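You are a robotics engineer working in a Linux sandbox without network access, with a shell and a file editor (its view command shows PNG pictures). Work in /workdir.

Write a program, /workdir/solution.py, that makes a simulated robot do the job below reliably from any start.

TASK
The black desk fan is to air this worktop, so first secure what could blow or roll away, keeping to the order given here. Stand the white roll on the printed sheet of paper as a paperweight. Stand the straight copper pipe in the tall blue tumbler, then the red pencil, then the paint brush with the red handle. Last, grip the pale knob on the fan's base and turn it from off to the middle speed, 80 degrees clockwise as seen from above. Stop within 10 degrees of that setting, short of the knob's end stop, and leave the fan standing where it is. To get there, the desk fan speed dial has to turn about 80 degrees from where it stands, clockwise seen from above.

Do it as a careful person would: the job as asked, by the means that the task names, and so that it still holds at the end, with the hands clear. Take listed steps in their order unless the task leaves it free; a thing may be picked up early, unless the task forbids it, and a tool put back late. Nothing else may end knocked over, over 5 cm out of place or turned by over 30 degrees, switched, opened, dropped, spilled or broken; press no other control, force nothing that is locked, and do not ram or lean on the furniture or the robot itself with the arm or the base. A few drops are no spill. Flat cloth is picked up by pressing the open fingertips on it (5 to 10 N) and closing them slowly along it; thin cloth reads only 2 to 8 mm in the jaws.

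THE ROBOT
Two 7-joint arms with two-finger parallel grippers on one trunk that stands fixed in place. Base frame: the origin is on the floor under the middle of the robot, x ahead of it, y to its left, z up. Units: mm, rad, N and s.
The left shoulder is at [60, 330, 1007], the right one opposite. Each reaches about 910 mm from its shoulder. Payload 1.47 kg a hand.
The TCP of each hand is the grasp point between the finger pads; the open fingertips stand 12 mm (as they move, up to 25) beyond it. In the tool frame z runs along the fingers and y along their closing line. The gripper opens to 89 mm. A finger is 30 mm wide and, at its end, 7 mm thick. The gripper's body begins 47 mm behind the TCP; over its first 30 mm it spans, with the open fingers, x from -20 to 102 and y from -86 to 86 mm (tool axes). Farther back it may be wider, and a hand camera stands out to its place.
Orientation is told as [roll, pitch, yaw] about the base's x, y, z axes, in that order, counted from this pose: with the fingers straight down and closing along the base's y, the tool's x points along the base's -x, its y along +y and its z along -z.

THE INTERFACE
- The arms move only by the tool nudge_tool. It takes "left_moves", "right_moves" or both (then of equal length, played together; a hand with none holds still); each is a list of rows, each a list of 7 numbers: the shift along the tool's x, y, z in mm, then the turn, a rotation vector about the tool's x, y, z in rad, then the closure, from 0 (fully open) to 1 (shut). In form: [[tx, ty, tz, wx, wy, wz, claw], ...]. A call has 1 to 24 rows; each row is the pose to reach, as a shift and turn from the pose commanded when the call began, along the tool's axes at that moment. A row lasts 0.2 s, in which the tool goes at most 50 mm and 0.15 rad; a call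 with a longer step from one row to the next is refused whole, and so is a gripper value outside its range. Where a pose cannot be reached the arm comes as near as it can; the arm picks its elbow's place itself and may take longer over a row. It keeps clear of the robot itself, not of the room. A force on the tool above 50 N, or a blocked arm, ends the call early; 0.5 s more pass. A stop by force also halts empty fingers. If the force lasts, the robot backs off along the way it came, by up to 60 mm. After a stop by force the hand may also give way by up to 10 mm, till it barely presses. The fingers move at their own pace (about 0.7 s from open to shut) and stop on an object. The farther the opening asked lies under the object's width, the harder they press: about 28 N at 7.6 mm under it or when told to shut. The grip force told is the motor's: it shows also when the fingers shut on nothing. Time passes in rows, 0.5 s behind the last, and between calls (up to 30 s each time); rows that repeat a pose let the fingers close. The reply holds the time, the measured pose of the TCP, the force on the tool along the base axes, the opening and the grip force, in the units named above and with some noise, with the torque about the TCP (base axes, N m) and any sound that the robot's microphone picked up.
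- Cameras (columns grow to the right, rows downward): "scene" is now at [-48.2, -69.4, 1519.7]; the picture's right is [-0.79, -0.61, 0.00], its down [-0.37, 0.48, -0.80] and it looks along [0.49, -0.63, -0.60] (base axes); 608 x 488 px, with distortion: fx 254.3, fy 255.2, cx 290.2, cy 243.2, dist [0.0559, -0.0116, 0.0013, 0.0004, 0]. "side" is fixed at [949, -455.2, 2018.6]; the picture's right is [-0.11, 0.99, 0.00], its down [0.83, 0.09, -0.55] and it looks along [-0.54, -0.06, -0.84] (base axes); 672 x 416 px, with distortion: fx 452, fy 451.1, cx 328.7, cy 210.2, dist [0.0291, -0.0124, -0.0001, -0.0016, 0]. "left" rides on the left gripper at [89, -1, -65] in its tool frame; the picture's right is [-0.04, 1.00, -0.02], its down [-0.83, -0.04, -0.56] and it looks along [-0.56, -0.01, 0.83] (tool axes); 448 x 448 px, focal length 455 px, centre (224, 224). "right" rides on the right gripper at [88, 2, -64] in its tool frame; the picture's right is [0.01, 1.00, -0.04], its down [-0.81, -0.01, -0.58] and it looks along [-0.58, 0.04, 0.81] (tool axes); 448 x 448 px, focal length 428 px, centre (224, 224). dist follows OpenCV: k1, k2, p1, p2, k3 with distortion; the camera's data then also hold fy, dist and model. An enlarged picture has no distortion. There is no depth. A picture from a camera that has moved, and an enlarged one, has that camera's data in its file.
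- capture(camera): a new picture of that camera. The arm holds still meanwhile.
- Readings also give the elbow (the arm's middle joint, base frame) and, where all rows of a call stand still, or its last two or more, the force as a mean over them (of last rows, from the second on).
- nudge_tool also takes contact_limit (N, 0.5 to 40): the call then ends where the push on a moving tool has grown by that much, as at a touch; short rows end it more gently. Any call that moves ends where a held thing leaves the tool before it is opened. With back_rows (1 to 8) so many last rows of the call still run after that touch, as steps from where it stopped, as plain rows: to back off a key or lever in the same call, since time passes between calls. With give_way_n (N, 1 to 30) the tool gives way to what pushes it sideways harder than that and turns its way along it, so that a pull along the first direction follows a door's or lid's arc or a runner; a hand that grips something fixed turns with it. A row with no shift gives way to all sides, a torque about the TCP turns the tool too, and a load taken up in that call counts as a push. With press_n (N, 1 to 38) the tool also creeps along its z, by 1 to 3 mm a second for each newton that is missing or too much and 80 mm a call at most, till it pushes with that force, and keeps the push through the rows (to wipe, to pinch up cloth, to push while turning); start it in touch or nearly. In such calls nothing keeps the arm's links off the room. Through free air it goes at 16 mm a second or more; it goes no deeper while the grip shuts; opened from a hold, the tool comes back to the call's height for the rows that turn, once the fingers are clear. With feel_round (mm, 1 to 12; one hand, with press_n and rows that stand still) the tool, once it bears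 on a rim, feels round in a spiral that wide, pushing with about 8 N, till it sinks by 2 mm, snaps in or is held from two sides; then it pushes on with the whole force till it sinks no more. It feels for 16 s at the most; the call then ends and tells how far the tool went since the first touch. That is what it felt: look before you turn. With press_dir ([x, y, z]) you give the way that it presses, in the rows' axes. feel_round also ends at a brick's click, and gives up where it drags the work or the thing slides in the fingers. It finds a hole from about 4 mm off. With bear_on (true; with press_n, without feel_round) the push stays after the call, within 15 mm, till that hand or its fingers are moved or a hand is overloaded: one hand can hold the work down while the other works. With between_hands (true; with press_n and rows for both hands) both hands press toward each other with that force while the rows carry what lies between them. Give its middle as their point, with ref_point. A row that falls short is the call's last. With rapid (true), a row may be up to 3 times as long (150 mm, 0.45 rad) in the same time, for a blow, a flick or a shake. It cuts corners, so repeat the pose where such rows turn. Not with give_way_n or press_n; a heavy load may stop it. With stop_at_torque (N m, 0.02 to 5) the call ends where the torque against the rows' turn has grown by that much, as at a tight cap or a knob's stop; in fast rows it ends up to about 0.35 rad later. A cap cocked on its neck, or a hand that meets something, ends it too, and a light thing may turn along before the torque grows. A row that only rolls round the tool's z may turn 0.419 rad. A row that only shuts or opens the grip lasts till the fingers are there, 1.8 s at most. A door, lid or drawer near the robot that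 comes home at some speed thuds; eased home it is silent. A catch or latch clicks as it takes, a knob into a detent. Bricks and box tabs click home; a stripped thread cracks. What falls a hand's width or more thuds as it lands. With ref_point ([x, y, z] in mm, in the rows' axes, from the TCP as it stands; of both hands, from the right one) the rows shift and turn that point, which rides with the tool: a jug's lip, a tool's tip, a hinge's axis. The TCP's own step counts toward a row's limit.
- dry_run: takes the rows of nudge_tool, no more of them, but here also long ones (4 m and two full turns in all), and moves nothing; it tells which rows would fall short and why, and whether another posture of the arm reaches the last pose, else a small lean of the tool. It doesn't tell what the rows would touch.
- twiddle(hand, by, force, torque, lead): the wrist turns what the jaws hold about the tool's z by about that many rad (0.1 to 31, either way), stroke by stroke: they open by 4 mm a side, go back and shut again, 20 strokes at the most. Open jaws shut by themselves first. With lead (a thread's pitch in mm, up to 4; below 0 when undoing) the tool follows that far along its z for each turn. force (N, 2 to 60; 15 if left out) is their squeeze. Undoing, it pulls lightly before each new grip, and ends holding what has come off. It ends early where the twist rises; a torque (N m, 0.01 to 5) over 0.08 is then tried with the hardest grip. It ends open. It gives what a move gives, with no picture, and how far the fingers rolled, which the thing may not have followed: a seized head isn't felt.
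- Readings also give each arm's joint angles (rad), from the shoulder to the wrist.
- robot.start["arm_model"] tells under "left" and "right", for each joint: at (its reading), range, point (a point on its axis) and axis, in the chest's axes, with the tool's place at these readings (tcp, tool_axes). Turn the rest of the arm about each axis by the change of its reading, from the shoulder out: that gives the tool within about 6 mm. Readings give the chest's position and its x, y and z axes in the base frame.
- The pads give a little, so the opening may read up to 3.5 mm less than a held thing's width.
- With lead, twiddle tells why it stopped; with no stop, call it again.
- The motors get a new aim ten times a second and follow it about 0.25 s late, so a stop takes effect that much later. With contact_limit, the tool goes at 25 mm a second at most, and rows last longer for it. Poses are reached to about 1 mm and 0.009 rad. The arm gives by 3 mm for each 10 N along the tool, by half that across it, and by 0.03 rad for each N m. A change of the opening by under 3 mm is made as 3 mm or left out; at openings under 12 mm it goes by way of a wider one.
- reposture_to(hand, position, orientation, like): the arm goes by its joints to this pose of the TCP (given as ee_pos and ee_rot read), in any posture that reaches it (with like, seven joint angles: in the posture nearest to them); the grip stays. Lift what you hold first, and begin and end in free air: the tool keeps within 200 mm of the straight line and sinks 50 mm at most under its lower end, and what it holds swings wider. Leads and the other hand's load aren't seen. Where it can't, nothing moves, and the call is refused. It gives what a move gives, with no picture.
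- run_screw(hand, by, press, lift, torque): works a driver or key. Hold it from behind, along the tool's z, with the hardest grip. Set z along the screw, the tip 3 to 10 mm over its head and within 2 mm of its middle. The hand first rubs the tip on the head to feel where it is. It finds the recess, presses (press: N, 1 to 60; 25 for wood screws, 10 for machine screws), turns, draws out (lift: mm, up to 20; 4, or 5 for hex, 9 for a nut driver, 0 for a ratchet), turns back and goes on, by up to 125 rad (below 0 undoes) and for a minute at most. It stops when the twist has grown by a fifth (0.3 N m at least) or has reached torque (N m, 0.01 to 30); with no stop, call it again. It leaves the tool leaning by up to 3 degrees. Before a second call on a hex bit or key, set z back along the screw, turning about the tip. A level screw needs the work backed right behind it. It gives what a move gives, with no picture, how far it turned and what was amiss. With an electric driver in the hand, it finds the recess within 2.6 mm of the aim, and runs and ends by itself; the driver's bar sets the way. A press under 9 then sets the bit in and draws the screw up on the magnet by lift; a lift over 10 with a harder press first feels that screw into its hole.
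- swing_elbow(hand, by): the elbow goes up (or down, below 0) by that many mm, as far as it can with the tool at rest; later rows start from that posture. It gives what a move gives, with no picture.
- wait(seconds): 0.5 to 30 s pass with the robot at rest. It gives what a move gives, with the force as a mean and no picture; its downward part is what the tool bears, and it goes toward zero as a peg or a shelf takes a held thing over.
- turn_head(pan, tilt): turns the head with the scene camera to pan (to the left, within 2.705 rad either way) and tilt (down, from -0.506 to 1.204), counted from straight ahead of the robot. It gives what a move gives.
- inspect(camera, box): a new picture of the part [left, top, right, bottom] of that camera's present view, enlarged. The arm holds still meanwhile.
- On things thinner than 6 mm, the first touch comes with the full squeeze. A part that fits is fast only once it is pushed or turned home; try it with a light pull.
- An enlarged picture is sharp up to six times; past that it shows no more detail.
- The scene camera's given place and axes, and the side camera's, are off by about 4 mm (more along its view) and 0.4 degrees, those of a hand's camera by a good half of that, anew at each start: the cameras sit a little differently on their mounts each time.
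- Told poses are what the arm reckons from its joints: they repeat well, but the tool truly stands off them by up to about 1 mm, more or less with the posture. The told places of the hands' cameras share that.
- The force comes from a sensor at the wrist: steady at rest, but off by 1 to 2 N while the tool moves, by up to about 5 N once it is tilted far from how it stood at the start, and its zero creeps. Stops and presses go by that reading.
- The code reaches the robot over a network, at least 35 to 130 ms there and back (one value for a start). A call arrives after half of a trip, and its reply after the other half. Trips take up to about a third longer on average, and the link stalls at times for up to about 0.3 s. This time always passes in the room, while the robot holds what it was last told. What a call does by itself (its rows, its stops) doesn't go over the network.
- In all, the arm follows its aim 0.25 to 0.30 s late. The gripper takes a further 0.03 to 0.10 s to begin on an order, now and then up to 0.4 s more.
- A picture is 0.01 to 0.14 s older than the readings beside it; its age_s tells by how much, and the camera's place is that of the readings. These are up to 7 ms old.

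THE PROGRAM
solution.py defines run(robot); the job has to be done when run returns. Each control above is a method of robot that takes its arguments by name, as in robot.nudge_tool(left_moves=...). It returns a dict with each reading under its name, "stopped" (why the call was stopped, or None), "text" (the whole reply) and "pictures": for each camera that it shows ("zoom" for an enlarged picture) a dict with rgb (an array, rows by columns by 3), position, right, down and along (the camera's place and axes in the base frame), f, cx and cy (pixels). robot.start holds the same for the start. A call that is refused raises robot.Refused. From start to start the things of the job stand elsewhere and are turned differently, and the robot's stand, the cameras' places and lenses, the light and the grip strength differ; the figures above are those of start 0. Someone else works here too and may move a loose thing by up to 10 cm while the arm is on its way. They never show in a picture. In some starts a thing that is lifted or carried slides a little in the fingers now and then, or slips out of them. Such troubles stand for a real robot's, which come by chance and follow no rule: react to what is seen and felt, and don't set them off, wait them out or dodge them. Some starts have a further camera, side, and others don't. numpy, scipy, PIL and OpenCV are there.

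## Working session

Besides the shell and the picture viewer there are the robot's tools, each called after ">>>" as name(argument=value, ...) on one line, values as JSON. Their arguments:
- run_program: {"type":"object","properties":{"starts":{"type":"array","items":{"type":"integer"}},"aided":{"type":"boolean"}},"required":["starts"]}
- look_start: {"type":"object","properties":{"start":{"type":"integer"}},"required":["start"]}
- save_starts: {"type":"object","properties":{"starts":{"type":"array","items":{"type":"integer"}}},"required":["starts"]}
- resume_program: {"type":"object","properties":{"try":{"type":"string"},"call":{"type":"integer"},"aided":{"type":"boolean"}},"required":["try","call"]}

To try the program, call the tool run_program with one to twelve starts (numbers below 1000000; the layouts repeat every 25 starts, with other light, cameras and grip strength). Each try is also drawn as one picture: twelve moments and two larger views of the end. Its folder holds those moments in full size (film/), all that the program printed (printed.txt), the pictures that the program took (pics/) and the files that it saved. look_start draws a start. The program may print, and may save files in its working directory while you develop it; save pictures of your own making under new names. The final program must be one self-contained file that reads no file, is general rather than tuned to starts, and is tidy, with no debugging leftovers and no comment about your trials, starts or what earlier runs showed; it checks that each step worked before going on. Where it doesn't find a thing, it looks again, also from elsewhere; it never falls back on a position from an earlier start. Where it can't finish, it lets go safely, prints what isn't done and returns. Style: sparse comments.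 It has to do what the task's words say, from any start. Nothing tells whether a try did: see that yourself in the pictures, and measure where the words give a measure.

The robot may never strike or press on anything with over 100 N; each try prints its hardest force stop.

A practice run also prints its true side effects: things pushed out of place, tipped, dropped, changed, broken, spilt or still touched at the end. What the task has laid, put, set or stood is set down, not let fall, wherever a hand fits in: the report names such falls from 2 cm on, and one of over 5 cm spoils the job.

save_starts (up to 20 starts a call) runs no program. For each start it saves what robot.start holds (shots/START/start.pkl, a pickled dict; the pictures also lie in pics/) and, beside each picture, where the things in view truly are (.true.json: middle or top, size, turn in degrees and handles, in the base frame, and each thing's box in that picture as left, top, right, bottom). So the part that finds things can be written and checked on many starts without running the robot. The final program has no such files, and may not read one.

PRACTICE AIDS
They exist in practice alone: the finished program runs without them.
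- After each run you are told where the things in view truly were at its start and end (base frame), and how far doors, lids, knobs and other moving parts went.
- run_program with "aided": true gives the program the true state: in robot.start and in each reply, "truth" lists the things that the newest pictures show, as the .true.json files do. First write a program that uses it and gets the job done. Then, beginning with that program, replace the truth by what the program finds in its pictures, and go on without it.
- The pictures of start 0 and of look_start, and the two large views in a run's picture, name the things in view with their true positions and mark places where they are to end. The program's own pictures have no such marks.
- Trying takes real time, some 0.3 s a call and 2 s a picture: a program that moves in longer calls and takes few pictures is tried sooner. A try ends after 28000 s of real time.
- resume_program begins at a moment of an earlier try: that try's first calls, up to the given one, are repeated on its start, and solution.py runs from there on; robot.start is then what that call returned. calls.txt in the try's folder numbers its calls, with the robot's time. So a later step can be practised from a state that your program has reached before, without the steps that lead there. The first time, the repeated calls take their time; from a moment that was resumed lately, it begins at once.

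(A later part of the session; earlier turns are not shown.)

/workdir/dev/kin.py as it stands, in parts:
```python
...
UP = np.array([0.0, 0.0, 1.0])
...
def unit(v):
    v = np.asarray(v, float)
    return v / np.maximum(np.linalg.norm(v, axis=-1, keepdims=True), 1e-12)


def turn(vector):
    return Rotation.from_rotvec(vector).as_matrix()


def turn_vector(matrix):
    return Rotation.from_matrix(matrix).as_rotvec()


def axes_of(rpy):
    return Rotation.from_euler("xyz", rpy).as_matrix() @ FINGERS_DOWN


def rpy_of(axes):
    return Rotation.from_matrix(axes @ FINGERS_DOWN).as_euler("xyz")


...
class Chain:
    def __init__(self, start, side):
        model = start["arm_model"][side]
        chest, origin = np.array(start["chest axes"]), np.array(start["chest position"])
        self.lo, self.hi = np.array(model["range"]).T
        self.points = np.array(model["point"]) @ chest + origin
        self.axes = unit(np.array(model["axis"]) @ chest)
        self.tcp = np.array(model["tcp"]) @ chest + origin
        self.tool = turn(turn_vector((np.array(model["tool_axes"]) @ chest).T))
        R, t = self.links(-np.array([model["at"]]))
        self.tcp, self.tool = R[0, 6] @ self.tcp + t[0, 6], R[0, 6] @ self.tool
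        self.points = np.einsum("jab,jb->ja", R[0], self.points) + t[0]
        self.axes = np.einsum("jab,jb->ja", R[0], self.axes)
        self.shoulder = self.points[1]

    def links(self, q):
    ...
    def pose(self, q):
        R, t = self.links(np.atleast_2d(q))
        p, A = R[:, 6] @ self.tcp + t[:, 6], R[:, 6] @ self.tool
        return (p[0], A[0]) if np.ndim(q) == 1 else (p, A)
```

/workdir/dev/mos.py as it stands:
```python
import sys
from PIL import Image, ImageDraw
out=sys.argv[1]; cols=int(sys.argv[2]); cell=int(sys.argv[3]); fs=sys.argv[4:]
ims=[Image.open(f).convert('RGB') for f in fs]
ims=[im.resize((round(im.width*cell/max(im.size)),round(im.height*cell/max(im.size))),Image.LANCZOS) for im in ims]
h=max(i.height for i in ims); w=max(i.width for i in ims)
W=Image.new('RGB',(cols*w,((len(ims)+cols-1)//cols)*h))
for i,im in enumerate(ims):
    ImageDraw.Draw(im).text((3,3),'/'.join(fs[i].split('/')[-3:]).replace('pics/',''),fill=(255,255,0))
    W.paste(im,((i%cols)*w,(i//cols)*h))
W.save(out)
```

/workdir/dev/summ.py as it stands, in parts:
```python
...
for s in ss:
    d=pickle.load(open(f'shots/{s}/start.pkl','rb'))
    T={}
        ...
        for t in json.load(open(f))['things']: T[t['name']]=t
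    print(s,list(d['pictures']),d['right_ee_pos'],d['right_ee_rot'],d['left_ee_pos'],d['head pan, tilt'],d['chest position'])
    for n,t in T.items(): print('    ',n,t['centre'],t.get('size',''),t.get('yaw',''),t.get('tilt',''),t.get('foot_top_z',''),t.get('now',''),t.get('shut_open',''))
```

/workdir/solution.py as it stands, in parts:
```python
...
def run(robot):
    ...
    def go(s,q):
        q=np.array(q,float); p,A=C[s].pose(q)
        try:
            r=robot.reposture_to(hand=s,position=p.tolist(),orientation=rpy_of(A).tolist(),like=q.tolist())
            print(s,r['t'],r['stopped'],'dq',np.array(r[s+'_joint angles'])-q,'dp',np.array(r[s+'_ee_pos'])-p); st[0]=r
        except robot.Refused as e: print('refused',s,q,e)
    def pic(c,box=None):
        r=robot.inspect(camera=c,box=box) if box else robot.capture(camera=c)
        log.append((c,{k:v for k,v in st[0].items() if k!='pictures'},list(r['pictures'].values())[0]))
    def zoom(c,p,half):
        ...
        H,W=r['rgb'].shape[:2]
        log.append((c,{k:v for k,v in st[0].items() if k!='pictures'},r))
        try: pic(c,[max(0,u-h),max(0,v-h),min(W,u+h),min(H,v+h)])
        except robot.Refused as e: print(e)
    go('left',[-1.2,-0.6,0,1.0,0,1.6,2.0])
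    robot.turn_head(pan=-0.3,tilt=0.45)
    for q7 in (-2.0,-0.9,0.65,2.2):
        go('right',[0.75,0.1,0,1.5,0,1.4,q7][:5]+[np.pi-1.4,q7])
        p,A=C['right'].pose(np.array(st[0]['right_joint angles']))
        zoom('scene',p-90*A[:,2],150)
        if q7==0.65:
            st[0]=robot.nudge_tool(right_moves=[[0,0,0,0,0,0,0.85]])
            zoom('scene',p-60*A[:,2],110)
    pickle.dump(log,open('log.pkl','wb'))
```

View /workdir/pics/m.png

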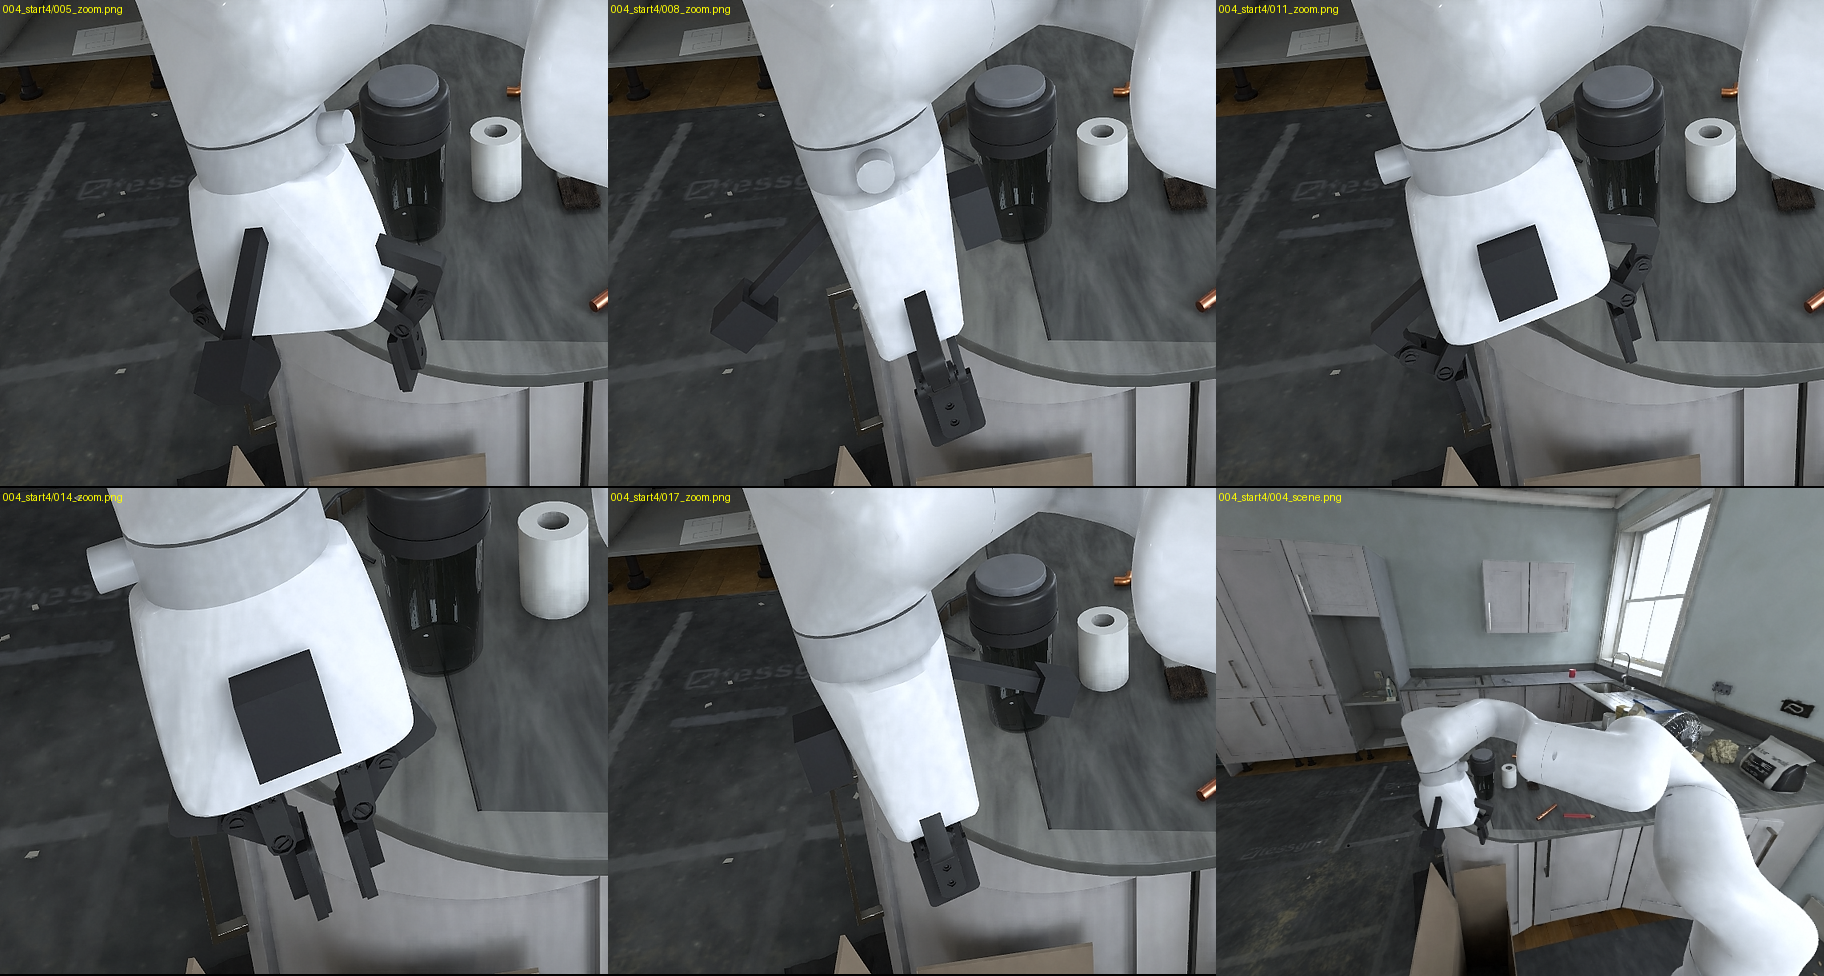

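```bash
cd /workdir; cat >> dev/kin.py <<'E'

    def step(self, q, p, A, damping=0.02):
        """One damped least-squares step toward the poses; also returns the errors before it."""
        R, t = self.links(q)
        tcp = R[:, 6] @ self.tcp + t[:, 6]
        axes = np.einsum("njab,jb->nja", R, self.axes)
        points = np.einsum("njab,jb->nja", R, self.points) + t
        J = np.concatenate([np.cross(axes, tcp[:, None] - points) / 300, axes], 2)
        miss = np.concatenate([(p - tcp) / 300, turn_vector(A @ (R[:, 6] @ self.tool).transpose(0, 2, 1))], 1)
        dq = (J @ np.linalg.solve(J.transpose(0, 2, 1) @ J + damping ** 2 * np.eye(6), miss[..., None]))[..., 0]
        dq *= np.minimum(1, 0.5 / np.maximum(np.abs(dq).max(1, keepdims=True), 1e-9))
        return np.clip(q + dq, self.lo + 0.03, self.hi - 0.03), np.linalg.norm(miss, axis=1) * 300

    def solve(self, q, p, A, rounds=30):
        q, miss = np.array(q, float), np.full(len(q), np.inf)
        p, A = np.broadcast_to(p, (len(q), 3)), np.broadcast_to(A, (len(q), 3, 3))
        for _ in range(rounds):
            todo = miss > 0.3
            if not todo.any():
                break
            q[todo], miss[todo] = self.step(q[todo], p[todo], A[todo])
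        return q, miss < 1.0
E
cat dev/kin.py > solution.py; cat >> solution.py <<'E'
import pickle
def run(robot):
    np.set_printoptions(precision=3,suppress=True)
    C={s:Chain(robot.start,s) for s in ('left','right')}
    log=[]; st=[robot.start]; mv=[]
    def go(s,q):
        q=np.array(q,float); p,A=C[s].pose(q)
        try:
            r=robot.reposture_to(hand=s,position=p.tolist(),orientation=rpy_of(A).tolist(),like=q.tolist())
            st[0]=r; mv.append(('go',s,q,np.array(r[s+'_joint angles']),r['t']))
        except robot.Refused as e: print('refused',s,q,e)
    def pic(c,box=None):
        r=robot.inspect(camera=c,box=box) if box else robot.capture(camera=c)
        log.append((c,{k:v for k,v in st[0].items() if k!='pictures'},list(r['pictures'].values())[0]))
    def zoom(c,p,half):
        r=robot.capture(camera=c)['pictures'][c]; d=p-r['position']; z=d@r['along']
        u=r['cx']+r['f']*(d@r['right'])/z; v=r['cy']+r['f']*(d@r['down'])/z; h=r['f']*half/z
        H,W=r['rgb'].shape[:2]
        pic(c,[max(0,u-h),max(0,v-h),min(W,u+h),min(H,v+h)])
    go('left',[-1.2,-0.6,0,1.0,0,1.6,2.0])
    robot.turn_head(pan=-0.3,tilt=0.1)
    cam=robot.capture(camera='scene')['pictures']['scene']['position']
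    rng=np.random.default_rng(0)
    mid=np.array([420,-100,1480.]); v=unit(mid-cam); z=unit(np.cross(UP,v))
    for k,A in enumerate([np.c_[np.cross(v,z),v,z],np.c_[v,np.cross(z,v),z]]):
        q0=np.array(st[0]['right_joint angles'])
        q,ok=C['right'].solve(q0+rng.normal(0,.6,(100,7)),mid+90*z,A,60); q=q[ok]; q=q[np.argmin(np.abs(q-q0).sum(1))]
        go('right',q); zoom('scene',mid,125)
        st[0]=robot.nudge_tool(right_moves=[[0,0,0,0,0,0,0.85]]); zoom('scene',mid+50*z,65)
        st[0]=robot.nudge_tool(right_moves=[[0,0,0,0,0,0,0]])
    def line(s,d,w,n):
        q0=np.array(st[0][s+'_joint angles']); A=axes_of(st[0][s+'_ee_rot'])
        rows=[[*(A.T@np.array(d)*i/n),*(A.T@np.array(w)*i/n),0] for i in range(1,n+1)]
        r=robot.nudge_tool(**{s+'_moves':rows}); q1=np.array(r[s+'_joint angles'])
        q=q0[None]; p0,A0=C[s].pose(q0)
        for i in range(1,4*n+1): q,ok=C[s].solve(q,p0+np.array(d)*i/n/4,turn(np.array(w)*i/n/4)@A0)
        el=lambda q:(lambda R,t:R[0,3]@C[s].points[3]+t[0,3])(*C[s].links(q.reshape(1,7)))
        print(r['stopped'],round(r['t']-st[0]['t'],1),q1,'vs minnorm',q1-q[0],(el(q1)-el(q)).round()); st[0]=r
        mv.append(('line',s,q0,q1,d,w,n))
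    for q in ([0.9,0.3,-0.8,1.4,0.3,1.4,0.5],[0.2,0.5,0,1.2,0,0.6,2.6],[0.2,0.6,0.0,1.6,2.6,0.9,0.]):
        go('right',q); print('go',np.array(st[0]['right_joint angles'])-q)
        line('right',[0,0,0],[0,0,0],10)
        line('right',[0,0,40],[0,0,0],10)
        line('right',[0,0,-40],[0,0,0],2)
        line('right',[-50,120,0],[0,0,0],6)
        line('right',[0,0,0],[0,0,0.5],6)
        line('right',[0,0,0],[0.4,0,0],6)
        pic('side'); pic('scene')
    pickle.dump((log,mv),open('log.pkl','wb'))
E
```

```text
(no output)
```

>>> run_program(starts=[4], aided=true)

```text
start 4: the program ran to its end; ended at 64 s after 44 calls; force stops 0; side effects: tape roll lies mostly off the cloth; picture: runs/005_start4/film.png
truly, at the start (base frame, mm): masking film roll middle [871.0, -252.0, 882.0], turned 5.0 degrees; delivery note middle [875.0, -578.0, 838.0], its own corners [[818.0, -473.0, 838.0], [756.0, -596.0, 838.0], [931.0, -684.0, 838.0], [993.0, -560.0, 838.0]], 100% lying open; copper pipe offcut middle [652.0, -345.0, 844.0], turned -63.0 degrees; tall tumbler middle [674.0, -633.0, 921.0], turned 89.0 degrees; carpenters pencil middle [601.0, -456.0, 841.0], turned -109.0 degrees; paint brush middle [890.0, -358.0, 845.0], turned 171.0 degrees; desk fan speed dial middle [602.0, -852.0, 882.0], turned to 0.0 degrees (shut 0.0, open 120.0)
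truly, at the end (base frame, mm): masking film roll middle [871.0, -252.0, 882.0], turned 5.0 degrees; delivery note middle [875.0, -578.0, 838.0], its own corners [[818.0, -473.0, 838.0], [756.0, -596.0, 838.0], [931.0, -684.0, 838.0], [993.0, -560.0, 838.0]], 100% lying open; copper pipe offcut middle [652.0, -345.0, 844.0], turned -63.0 degrees; tall tumbler middle [674.0, -633.0, 921.0], turned 89.0 degrees; carpenters pencil middle [601.0, -456.0, 841.0], turned -109.0 degrees; paint brush middle [890.0, -358.0, 845.0], turned 171.0 degrees; desk fan speed dial middle [602.0, -852.0, 882.0], turned to 0.0 degrees (shut 0.0, open 120.0); drink shaker lid middle [836.0, -145.0, 1017.0], turned 162.0 degrees; drink shaker middle [836.0, -145.0, 914.0], turned 162.0 degrees; tinted safety glasses middle [1045.0, -98.0, 852.0], turned 137.0 degrees
truly, parts that move: desk fan speed dial turns from 0 (shut) to 120 (open) degrees: 0 at the start, 0 to 0 on the way, 0 at the end
0.719  1.396  0.271  1.396  0.518] vs minnorm [-0.003  0.003  0.    -0.005  0.004  0.001 -0.004] [ 1.  0. -0.]
None 2.7 [ 0.791  0.323 -0.71   1.234  0.293  1.527  0.522] vs minnorm [-0.003 -0.005  0.009  0.009 -0.006 -0.004  0.004] [-1. -1.  1.]
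None 1.1 [ 0.827  0.281 -0.702  1.401  0.264  1.393  0.522] vs minnorm [-0.008 -0.001  0.008 -0.002 -0.002  0.     0.   ] [ 0. -1.  0.]
None 1.9 [ 1.049  0.258 -0.665  1.421  0.204  1.367  0.782] vs minnorm [ 0.028  0.001 -0.033  0.001  0.006  0.002 -0.003] [-1.  1.  0.]
None 2.0 [ 0.937  0.288 -0.585  1.367  0.269  1.428  0.253] vs minnorm [-0.013  0.002  0.017  0.001 -0.007 -0.004  0.004] [ 1. -0. -0.]
None 2.0 [ 0.846  0.131 -0.56   1.642  0.609  1.215  0.038] vs minnorm [-0.014 -0.002  0.014 -0.002 -0.001  0.002 -0.   ] [ 0. -1.  0.]
go [ 0.023  0.001 -0.033 -0.001  0.024  0.002 -0.01 ]
None 2.6 [ 0.223  0.501 -0.033  1.201  0.024  0.6    2.59 ] vs minnorm [ 0.     0.     0.     0.002  0.    -0.002  0.   ] [-0. -0.  0.]
None 2.7 [ 0.223  0.536 -0.038  1.031  0.028  0.735  2.59 ] vs minnorm [ 0.002  0.003 -0.005 -0.005  0.004  0.002 -0.002] [ 1.  0. -1.]
None 1.1 [ 0.229  0.503 -0.042  1.197  0.031  0.602  2.585] vs minnorm [ 0.003 -0.    -0.005 -0.     0.003  0.001 -0.003] [-0.  0.  0.]
None 2.0 [ 0.503  0.447 -0.143  1.278 -0.157  0.597  2.894] vs minnorm [ 0.012 -0.003 -0.013  0.005  0.007 -0.003 -0.001] [-1.  1.  1.]
None 2.1 [0.145 0.483 0.237 1.213 0.283 0.682 2.059] vs minnorm [ 0.004  0.001 -0.009 -0.006  0.004  0.005 -0.008] [ 0.  0. -0.]
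None 1.9 [-0.141  0.475  0.574  1.4    0.782  0.464  1.745] vs minnorm [-0.037  0.006  0.053  0.014 -0.026 -0.025  0.011] [ 1. -4. -0.]
go [-0.018 -0.005  0.024 -0.005 -0.006 -0.012 -0.007]
None 2.6 [ 0.182  0.595  0.024  1.595  2.597  0.888 -0.016] vs minnorm [ 0.     0.     0.     0.     0.003  0.    -0.009] [0. 0. 0.]
None 2.7 [0.182 0.546 0.03  1.567 2.564 0.822 0.042] vs minnorm [-0.006  0.003  0.005  0.004 -0.003  0.008  0.005] [ 1. -1. -1.]
None 1.1 [ 0.173  0.6    0.033  1.599  2.592  0.895 -0.014] vs minnorm [-0.003  0.001  0.004  0.001 -0.002 -0.001 -0.003] [ 0. -0. -0.]
None 1.8 [ 0.326  0.574  0.11   1.63   2.852  0.822 -0.264] vs minnorm [-0.008  0.004  0.009 -0.004 -0.001 -0.002 -0.006] [ 1. -1. -1.]
None 1.9 [0.192 0.714 0.098 1.45  2.126 1.087 0.316] vs minnorm [-0.006 -0.004  0.012  0.004 -0.003 -0.008  0.004] [-1. -1.  1.]
None 1.9 [0.134 0.874 0.202 1.429 2.375 1.386 0.251] vs minnorm [ 0.017  0.    -0.027 -0.005  0.011  0.013  0.012] [-0.  3. -0.]
```

```bash
cd /workdir; cat > dev/t1.py <<'E'
import sys,pickle; sys.path.insert(0,'dev')
from kin import *
log,mv=pickle.load(open('runs/005_start4/log.pkl','rb'))
ims=[]
for i,(c,st,p) in enumerate(log[:4]):
    A=axes_of(st['right_ee_rot']); T=np.array(st['right_ee_pos'])
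    im=(255*(p['rgb']/255.)**0.6).astype(np.uint8); im=cv2.resize(im,None,fx=1.5,fy=1.5,interpolation=cv2.INTER_CUBIC)
    def pr(a,z):
        d=T+A@([a,0,z] if i<2 else [0,a,z])-p['position']; w=d@p['along']
        return (int(1.5*(p['cx']+p['f']*(d@p['right'])/w)),int(1.5*(p['cy']+p['f']*(d@p['down'])/w)))
    s=20 if i%2==0 else 10
    ov=im.copy()
    for a in range(-120,121,s): cv2.line(ov,pr(a,-240),pr(a,40),(0,255,0),1); cv2.putText(im,str(a),pr(a,36),0,.4,(255,0,0))
    for z in range(-240,41,s): cv2.line(ov,pr(-120,z),pr(120,z),(0,255,0),1); cv2.putText(im,str(z),pr(s*5.5,z),0,.35,(255,0,0))
    ims.append(cv2.addWeighted(im,.75,ov,.25,0))
cv2.imwrite('pics/m.png',np.vstack([np.hstack(ims[:2]),np.hstack(ims[2:])])[...,::-1])
E
python3 dev/t1.py
```

```text
(no output)
```

View /workdir/pics/m.png

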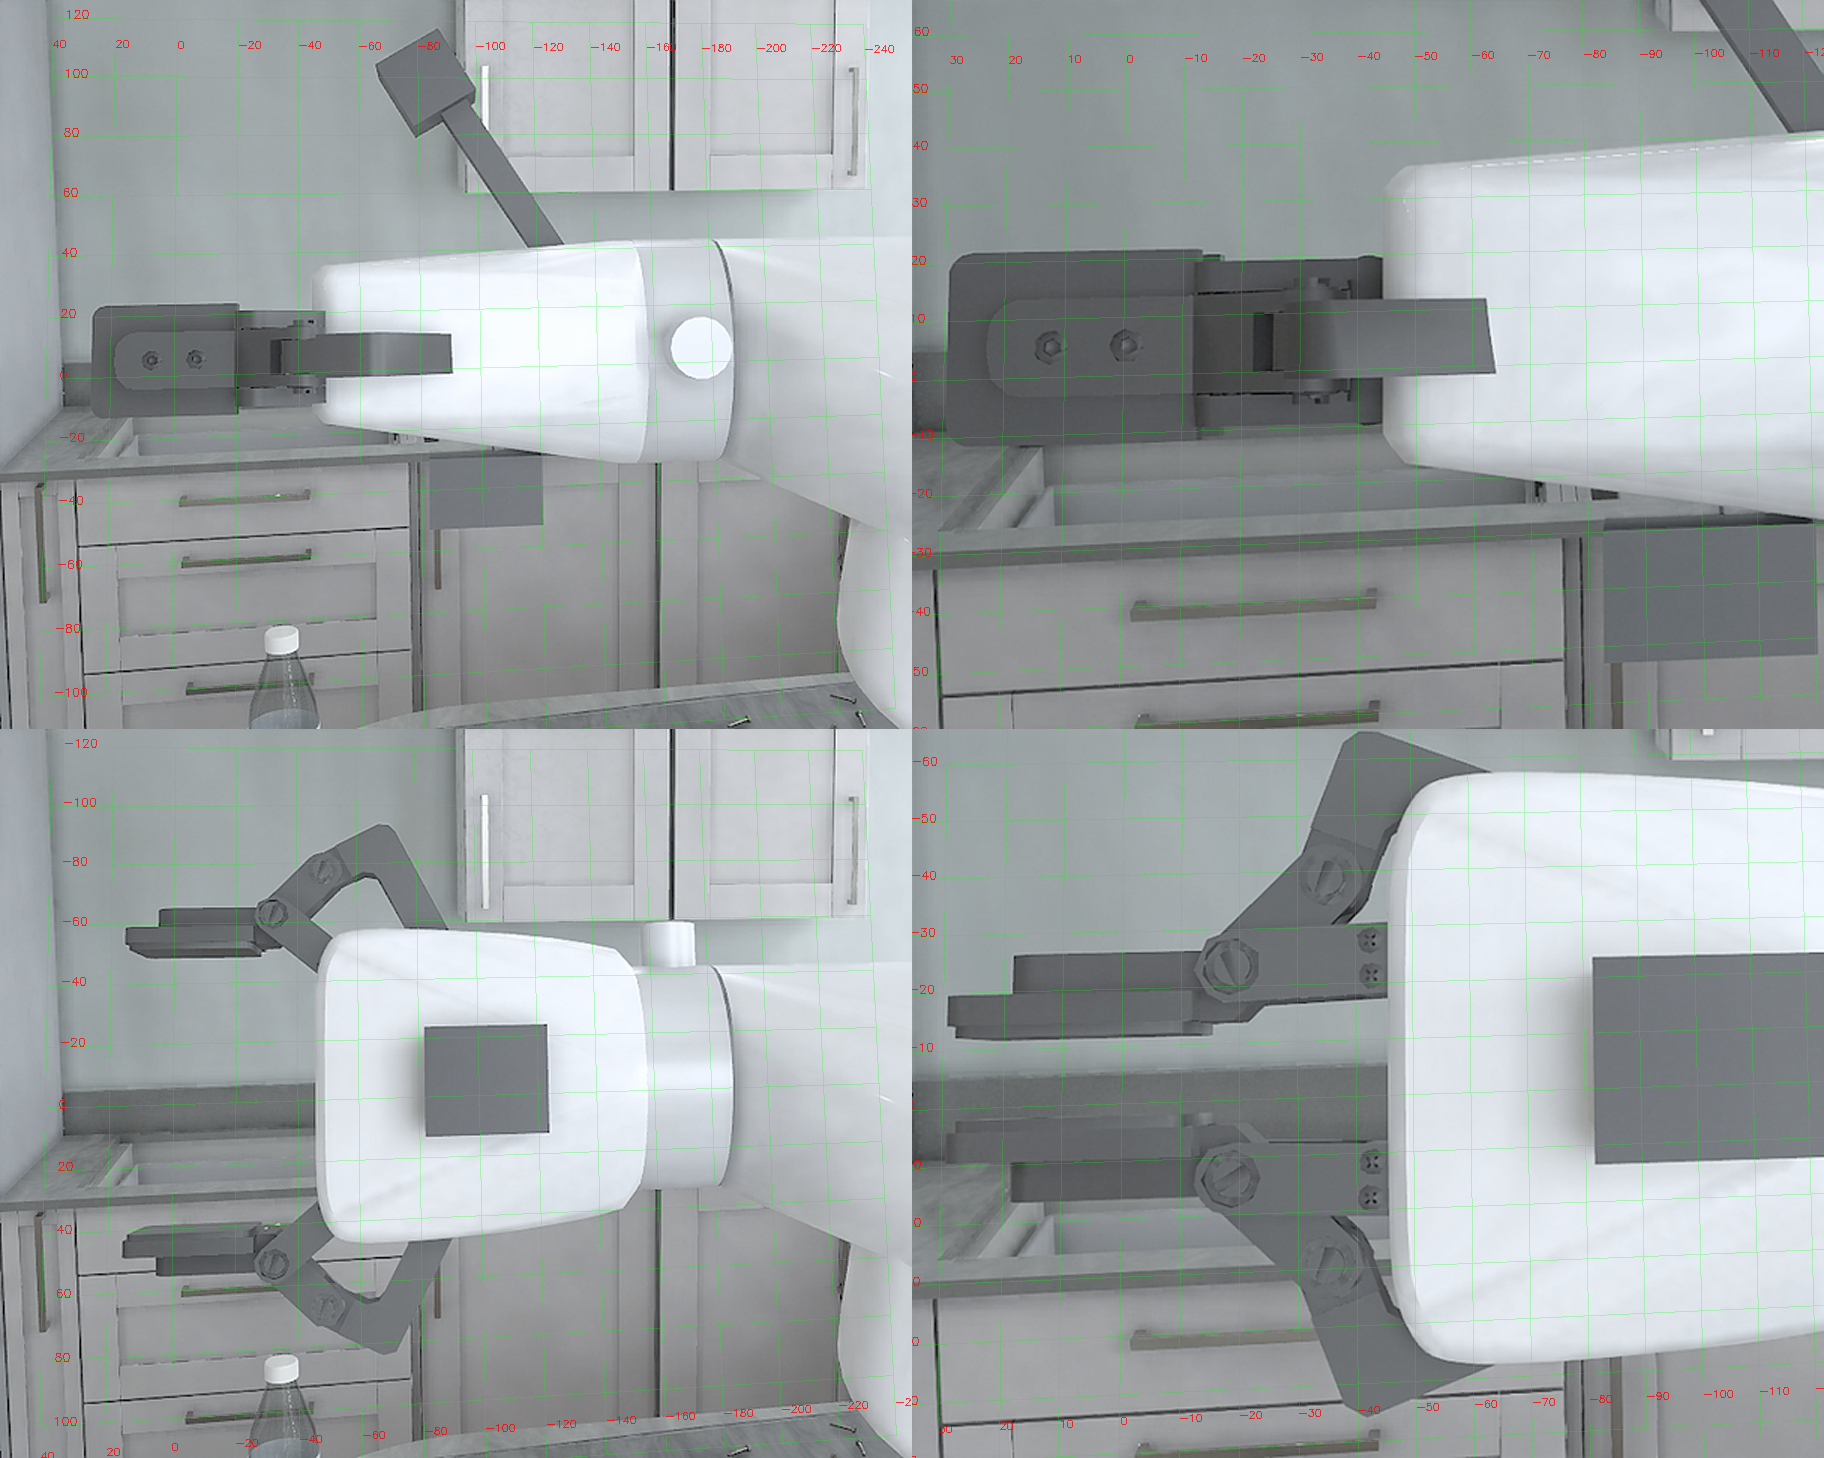

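```bash
cd /workdir
cat dev/kin.py > solution.py; cat >> solution.py <<'E'
import pickle
def run(robot):
    np.set_printoptions(precision=3,suppress=True)
    C={s:Chain(robot.start,s) for s in ('left','right')}
    log=[]; st=[robot.start]; mv=[]
    def go(s,q):
        q=np.array(q,float); p,A=C[s].pose(q)
        try:
            r=robot.reposture_to(hand=s,position=p.tolist(),orientation=rpy_of(A).tolist(),like=q.tolist())
            st[0]=r
        except robot.Refused as e: print('refused',s,q,e)
    def pic(c,box=None):
        r=robot.inspect(camera=c,box=box) if box else robot.capture(camera=c)
        log.append((c,{k:v for k,v in st[0].items() if k!='pictures'},list(r['pictures'].values())[0]))
    rng=np.random.default_rng(0)
    def look(s,eye,at,up=1):
        P=robot.start['pictures'][s]; A0=axes_of(robot.start[s+'_ee_rot'])
        M=A0.T@np.c_[P['right'],P['down'],P['along']]; o=A0.T@(P['position']-robot.start[s+'_ee_pos'])
        v=unit(np.array(at)-eye); r=unit(np.cross(v,UP))*up; A=np.c_[r,np.cross(v,r),v]@M.T; A=turn(turn_vector(A))
        q0=np.array(st[0][s+'_joint angles'])
        q,ok=C[s].solve(q0+rng.normal(0,.6,(200,7)),eye-A@o,A,60); q=q[ok]; q=q[np.argmin(np.abs(q-q0).sum(1))]
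        go(s,q)
    go('right',[0,-0.3,0,0.9,0,0.6,0])
    look('left',np.array([330,640,1400]),[60,-330,1300]); pic('left')
    go('right',[-0.27,-0.3,0,0.9,0,0.6,0]); pic('left')
    go('right',[1.3,-0.3,0,0.9,0,0.0,0]); pic('left')
    go('right',[-1.2,-0.7,0,0.8,0,1.6,0])
    go('left',[-1.2,-0.7,0,0.8,0,1.6,0])
    robot.turn_head(pan=-0.45,tilt=0.6); pic('scene'); pic('scene',[160,120,440,340])
    look('right',np.array([500,-400,1350]),[720,-400,840]); pic('right')
    look('right',np.array([500,-340,1350]),[720,-340,840]); pic('right')
    look('right',np.array([400,-600,1150]),[600,-850,950]); pic('right')
    pickle.dump((log,mv),open('log.pkl','wb'))
E
```

```text
(no output)
```

>>> run_program(starts=[4], aided=true)

```text
start 4: the program ran to its end; ended at 25 s after 18 calls; force stops 0; side effects: tape roll lies mostly off the cloth; picture: runs/006_start4/film.png
truly, at the start (base frame, mm): masking film roll middle [871.0, -252.0, 882.0], turned 5.0 degrees; delivery note middle [875.0, -578.0, 838.0], its own corners [[818.0, -473.0, 838.0], [756.0, -596.0, 838.0], [931.0, -684.0, 838.0], [993.0, -560.0, 838.0]], 100% lying open; copper pipe offcut middle [652.0, -345.0, 844.0], turned -63.0 degrees; tall tumbler middle [674.0, -633.0, 921.0], turned 89.0 degrees; carpenters pencil middle [601.0, -456.0, 841.0], turned -109.0 degrees; paint brush middle [890.0, -358.0, 845.0], turned 171.0 degrees; desk fan speed dial middle [602.0, -852.0, 882.0], turned to 0.0 degrees (shut 0.0, open 120.0)
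truly, at the end (base frame, mm): masking film roll middle [871.0, -252.0, 882.0], turned 5.0 degrees; delivery note middle [875.0, -578.0, 838.0], its own corners [[818.0, -473.0, 838.0], [756.0, -596.0, 838.0], [931.0, -684.0, 838.0], [993.0, -560.0, 838.0]], 100% lying open; copper pipe offcut middle [652.0, -345.0, 844.0], turned -63.0 degrees; tall tumbler middle [674.0, -633.0, 921.0], turned 89.0 degrees; carpenters pencil middle [601.0, -456.0, 841.0], turned -109.0 degrees; paint brush middle [890.0, -358.0, 845.0], turned 171.0 degrees; desk fan speed dial middle [602.0, -852.0, 882.0], turned to 0.0 degrees (shut 0.0, open 120.0); desk fan vanes middle [628.0, -849.0, 1084.0], turned to 0.0 degrees (shut 0.0, open 180.0); desk fan middle [667.0, -845.0, 1023.0], turned -84.0 degrees
truly, parts that move: desk fan speed dial turns from 0 (shut) to 120 (open) degrees: 0 at the start, 0 to 0 on the way, 0 at the end; desk fan vanes turns from 0 (shut) to 180 (open) degrees: 0 at the start, 0 to 0 on the way, 0 at the end
refused left [-1.128  0.322  0.094  1.639  2.056  2.9   -1.208] it found no way there; nothing moved
```

```bash
cd /workdir; python3 dev/mos.py pics/m.png 3 600 $(ls runs/006_start4/pics/*.png | tail -5)
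```

```text
(no output)
```

View /workdir/pics/m.png

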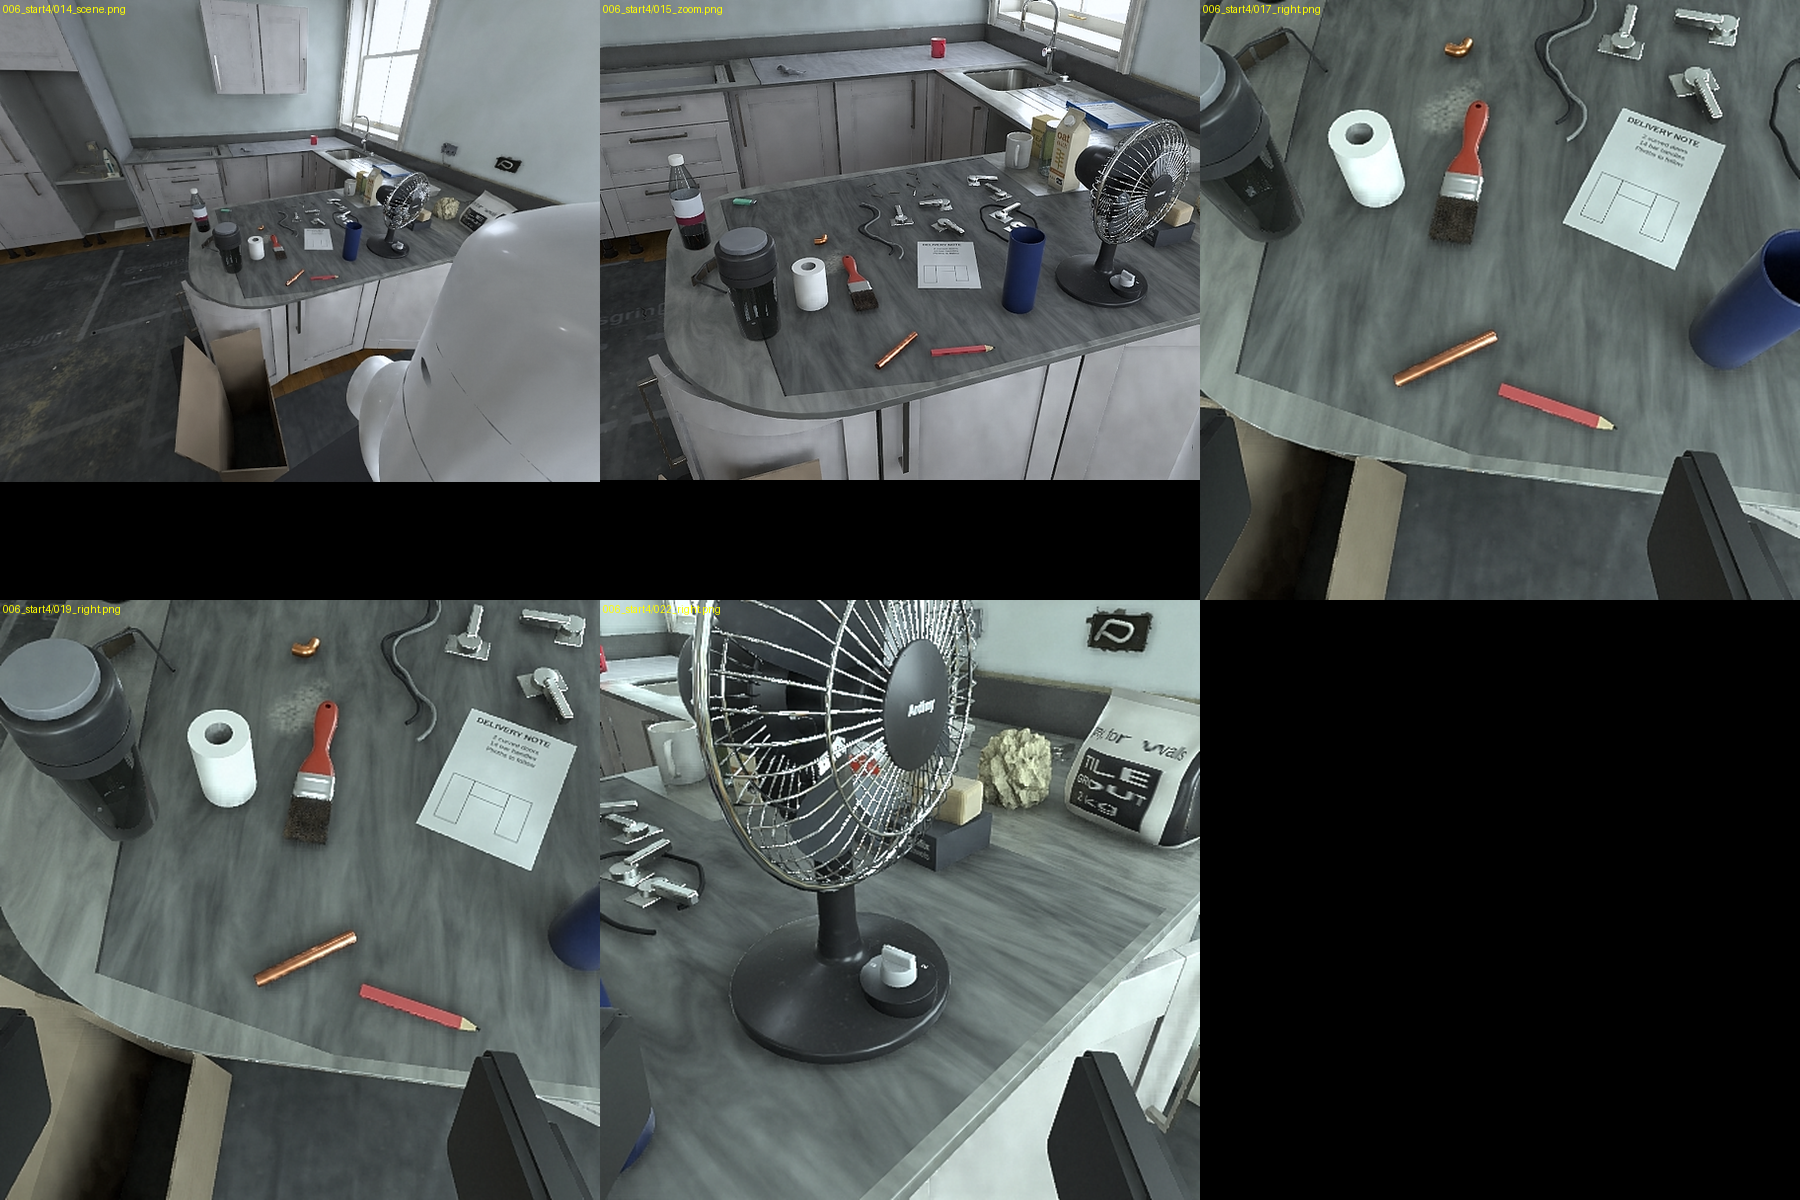

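```bash
cd /workdir; cat > dev/t2.py <<'E'
import sys,pickle,os; sys.path.insert(0,'dev')
from kin import *
g=np.mgrid[-170:131:6,-130:131:6,-200:790:6]; sh=g.shape[1:]; G=g.reshape(3,-1).T.astype(float)
rng={0:(-200,90),1:(-90,230),2:(130,370),3:(210,530),4:(430,710),5:(560,740)}
sel={j:(G[:,2]>=a)&(G[:,2]<=b) for j,(a,b) in rng.items()}
hit={j:np.zeros(sel[j].sum()) for j in rng}; cnt={j:np.zeros(sel[j].sum()) for j in rng}
for s in os.listdir('shots'):
    d=pickle.load(open(f'shots/{s}/start.pkl','rb'))
    for side in ('left','right'):
        c=Chain(d,side); R,t=c.links(np.array([d[side+'_joint angles']]))
        for cam in ('side','scene'):
            p=d['pictures'][cam]; im=p['rgb'].astype(float); m=(im.min(2)>125)&(im.max(2)-im.min(2)<45)
            for j in rng:
                X=(G[sel[j]]+c.shoulder)@R[0,j].T+t[0,j]-p['position']; z=X@p['along']; x=X@p['right']/z; y=X@p['down']/z
                r2=x*x+y*y; k=1+p['dist'][0]*r2+p['dist'][1]*r2*r2
                u=(p['cx']+p['f']*x*k).astype(int); v=(p['cy']+p['fy']*y*k).astype(int)
                ok=(z>50)&(r2<2.5)&(u>=0)&(v>=0)&(u<m.shape[1])&(v<m.shape[0])
                cnt[j]+=ok; hit[j][ok]+=m[v[ok],u[ok]]
rows=[[],[]]
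for j in rng:
    V=np.zeros(len(G)); V[sel[j]]=hit[j]/np.maximum(cnt[j],5); V=V.reshape(sh); V/=np.percentile(V[V>0],99.5)
    for k in (0,1):
        im=(np.clip((V.max(1-k)-.5)*2,0,1)*255).astype(np.uint8).T[::-1]
        im=cv2.cvtColor(cv2.resize(im,None,fx=6,fy=6,interpolation=0),cv2.COLOR_GRAY2BGR); o=173 if k==0 else 133
        for a in range(-150,131,50): cv2.line(im,(o+a,0),(o+a,1000),(0,0,255) if a==0 else (0,160,0))
        for z in range(-200,790,50): cv2.line(im,(0,787-z),(310,787-z),(0,160,0)); cv2.putText(im,str(z),(0,785-z),0,.4,(0,255,255))
        top=max(0,787-rng[j][1]); out=np.zeros((330,310,3),np.uint8); q=im[top:top+325]; out[:len(q),:q.shape[1]]=q; rows[k].append(out)
cv2.imwrite('pics/m.png',np.vstack([np.hstack(r) for r in rows]))
E
python3 dev/t2.py
```

```text
/workdir/dev/t2.py:16: RuntimeWarning: invalid value encountered in cast
  u=(p['cx']+p['f']*x*k).astype(int); v=(p['cy']+p['fy']*y*k).astype(int)
```

View /workdir/pics/m.png

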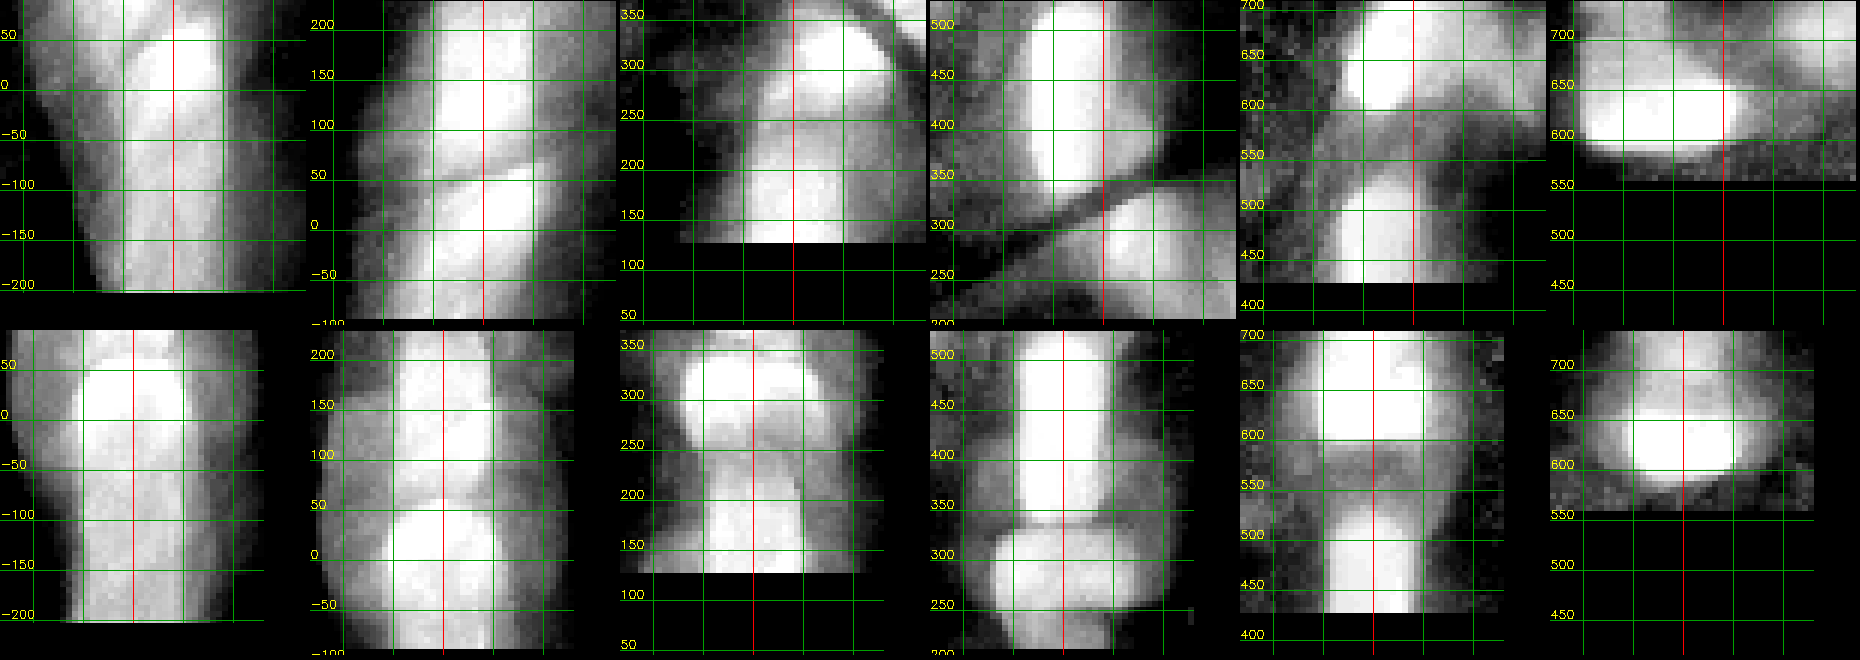

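```bash
cd /workdir; sed -i "s/X=(G\[sel\[j\]\]+c.shoulder)/X=(G[sel[j]]*[1,1 if side=='right' else -1,1]+c.shoulder)/" dev/t2.py; python3 dev/t2.py 2>/dev/null
```

```text
(no output)
```

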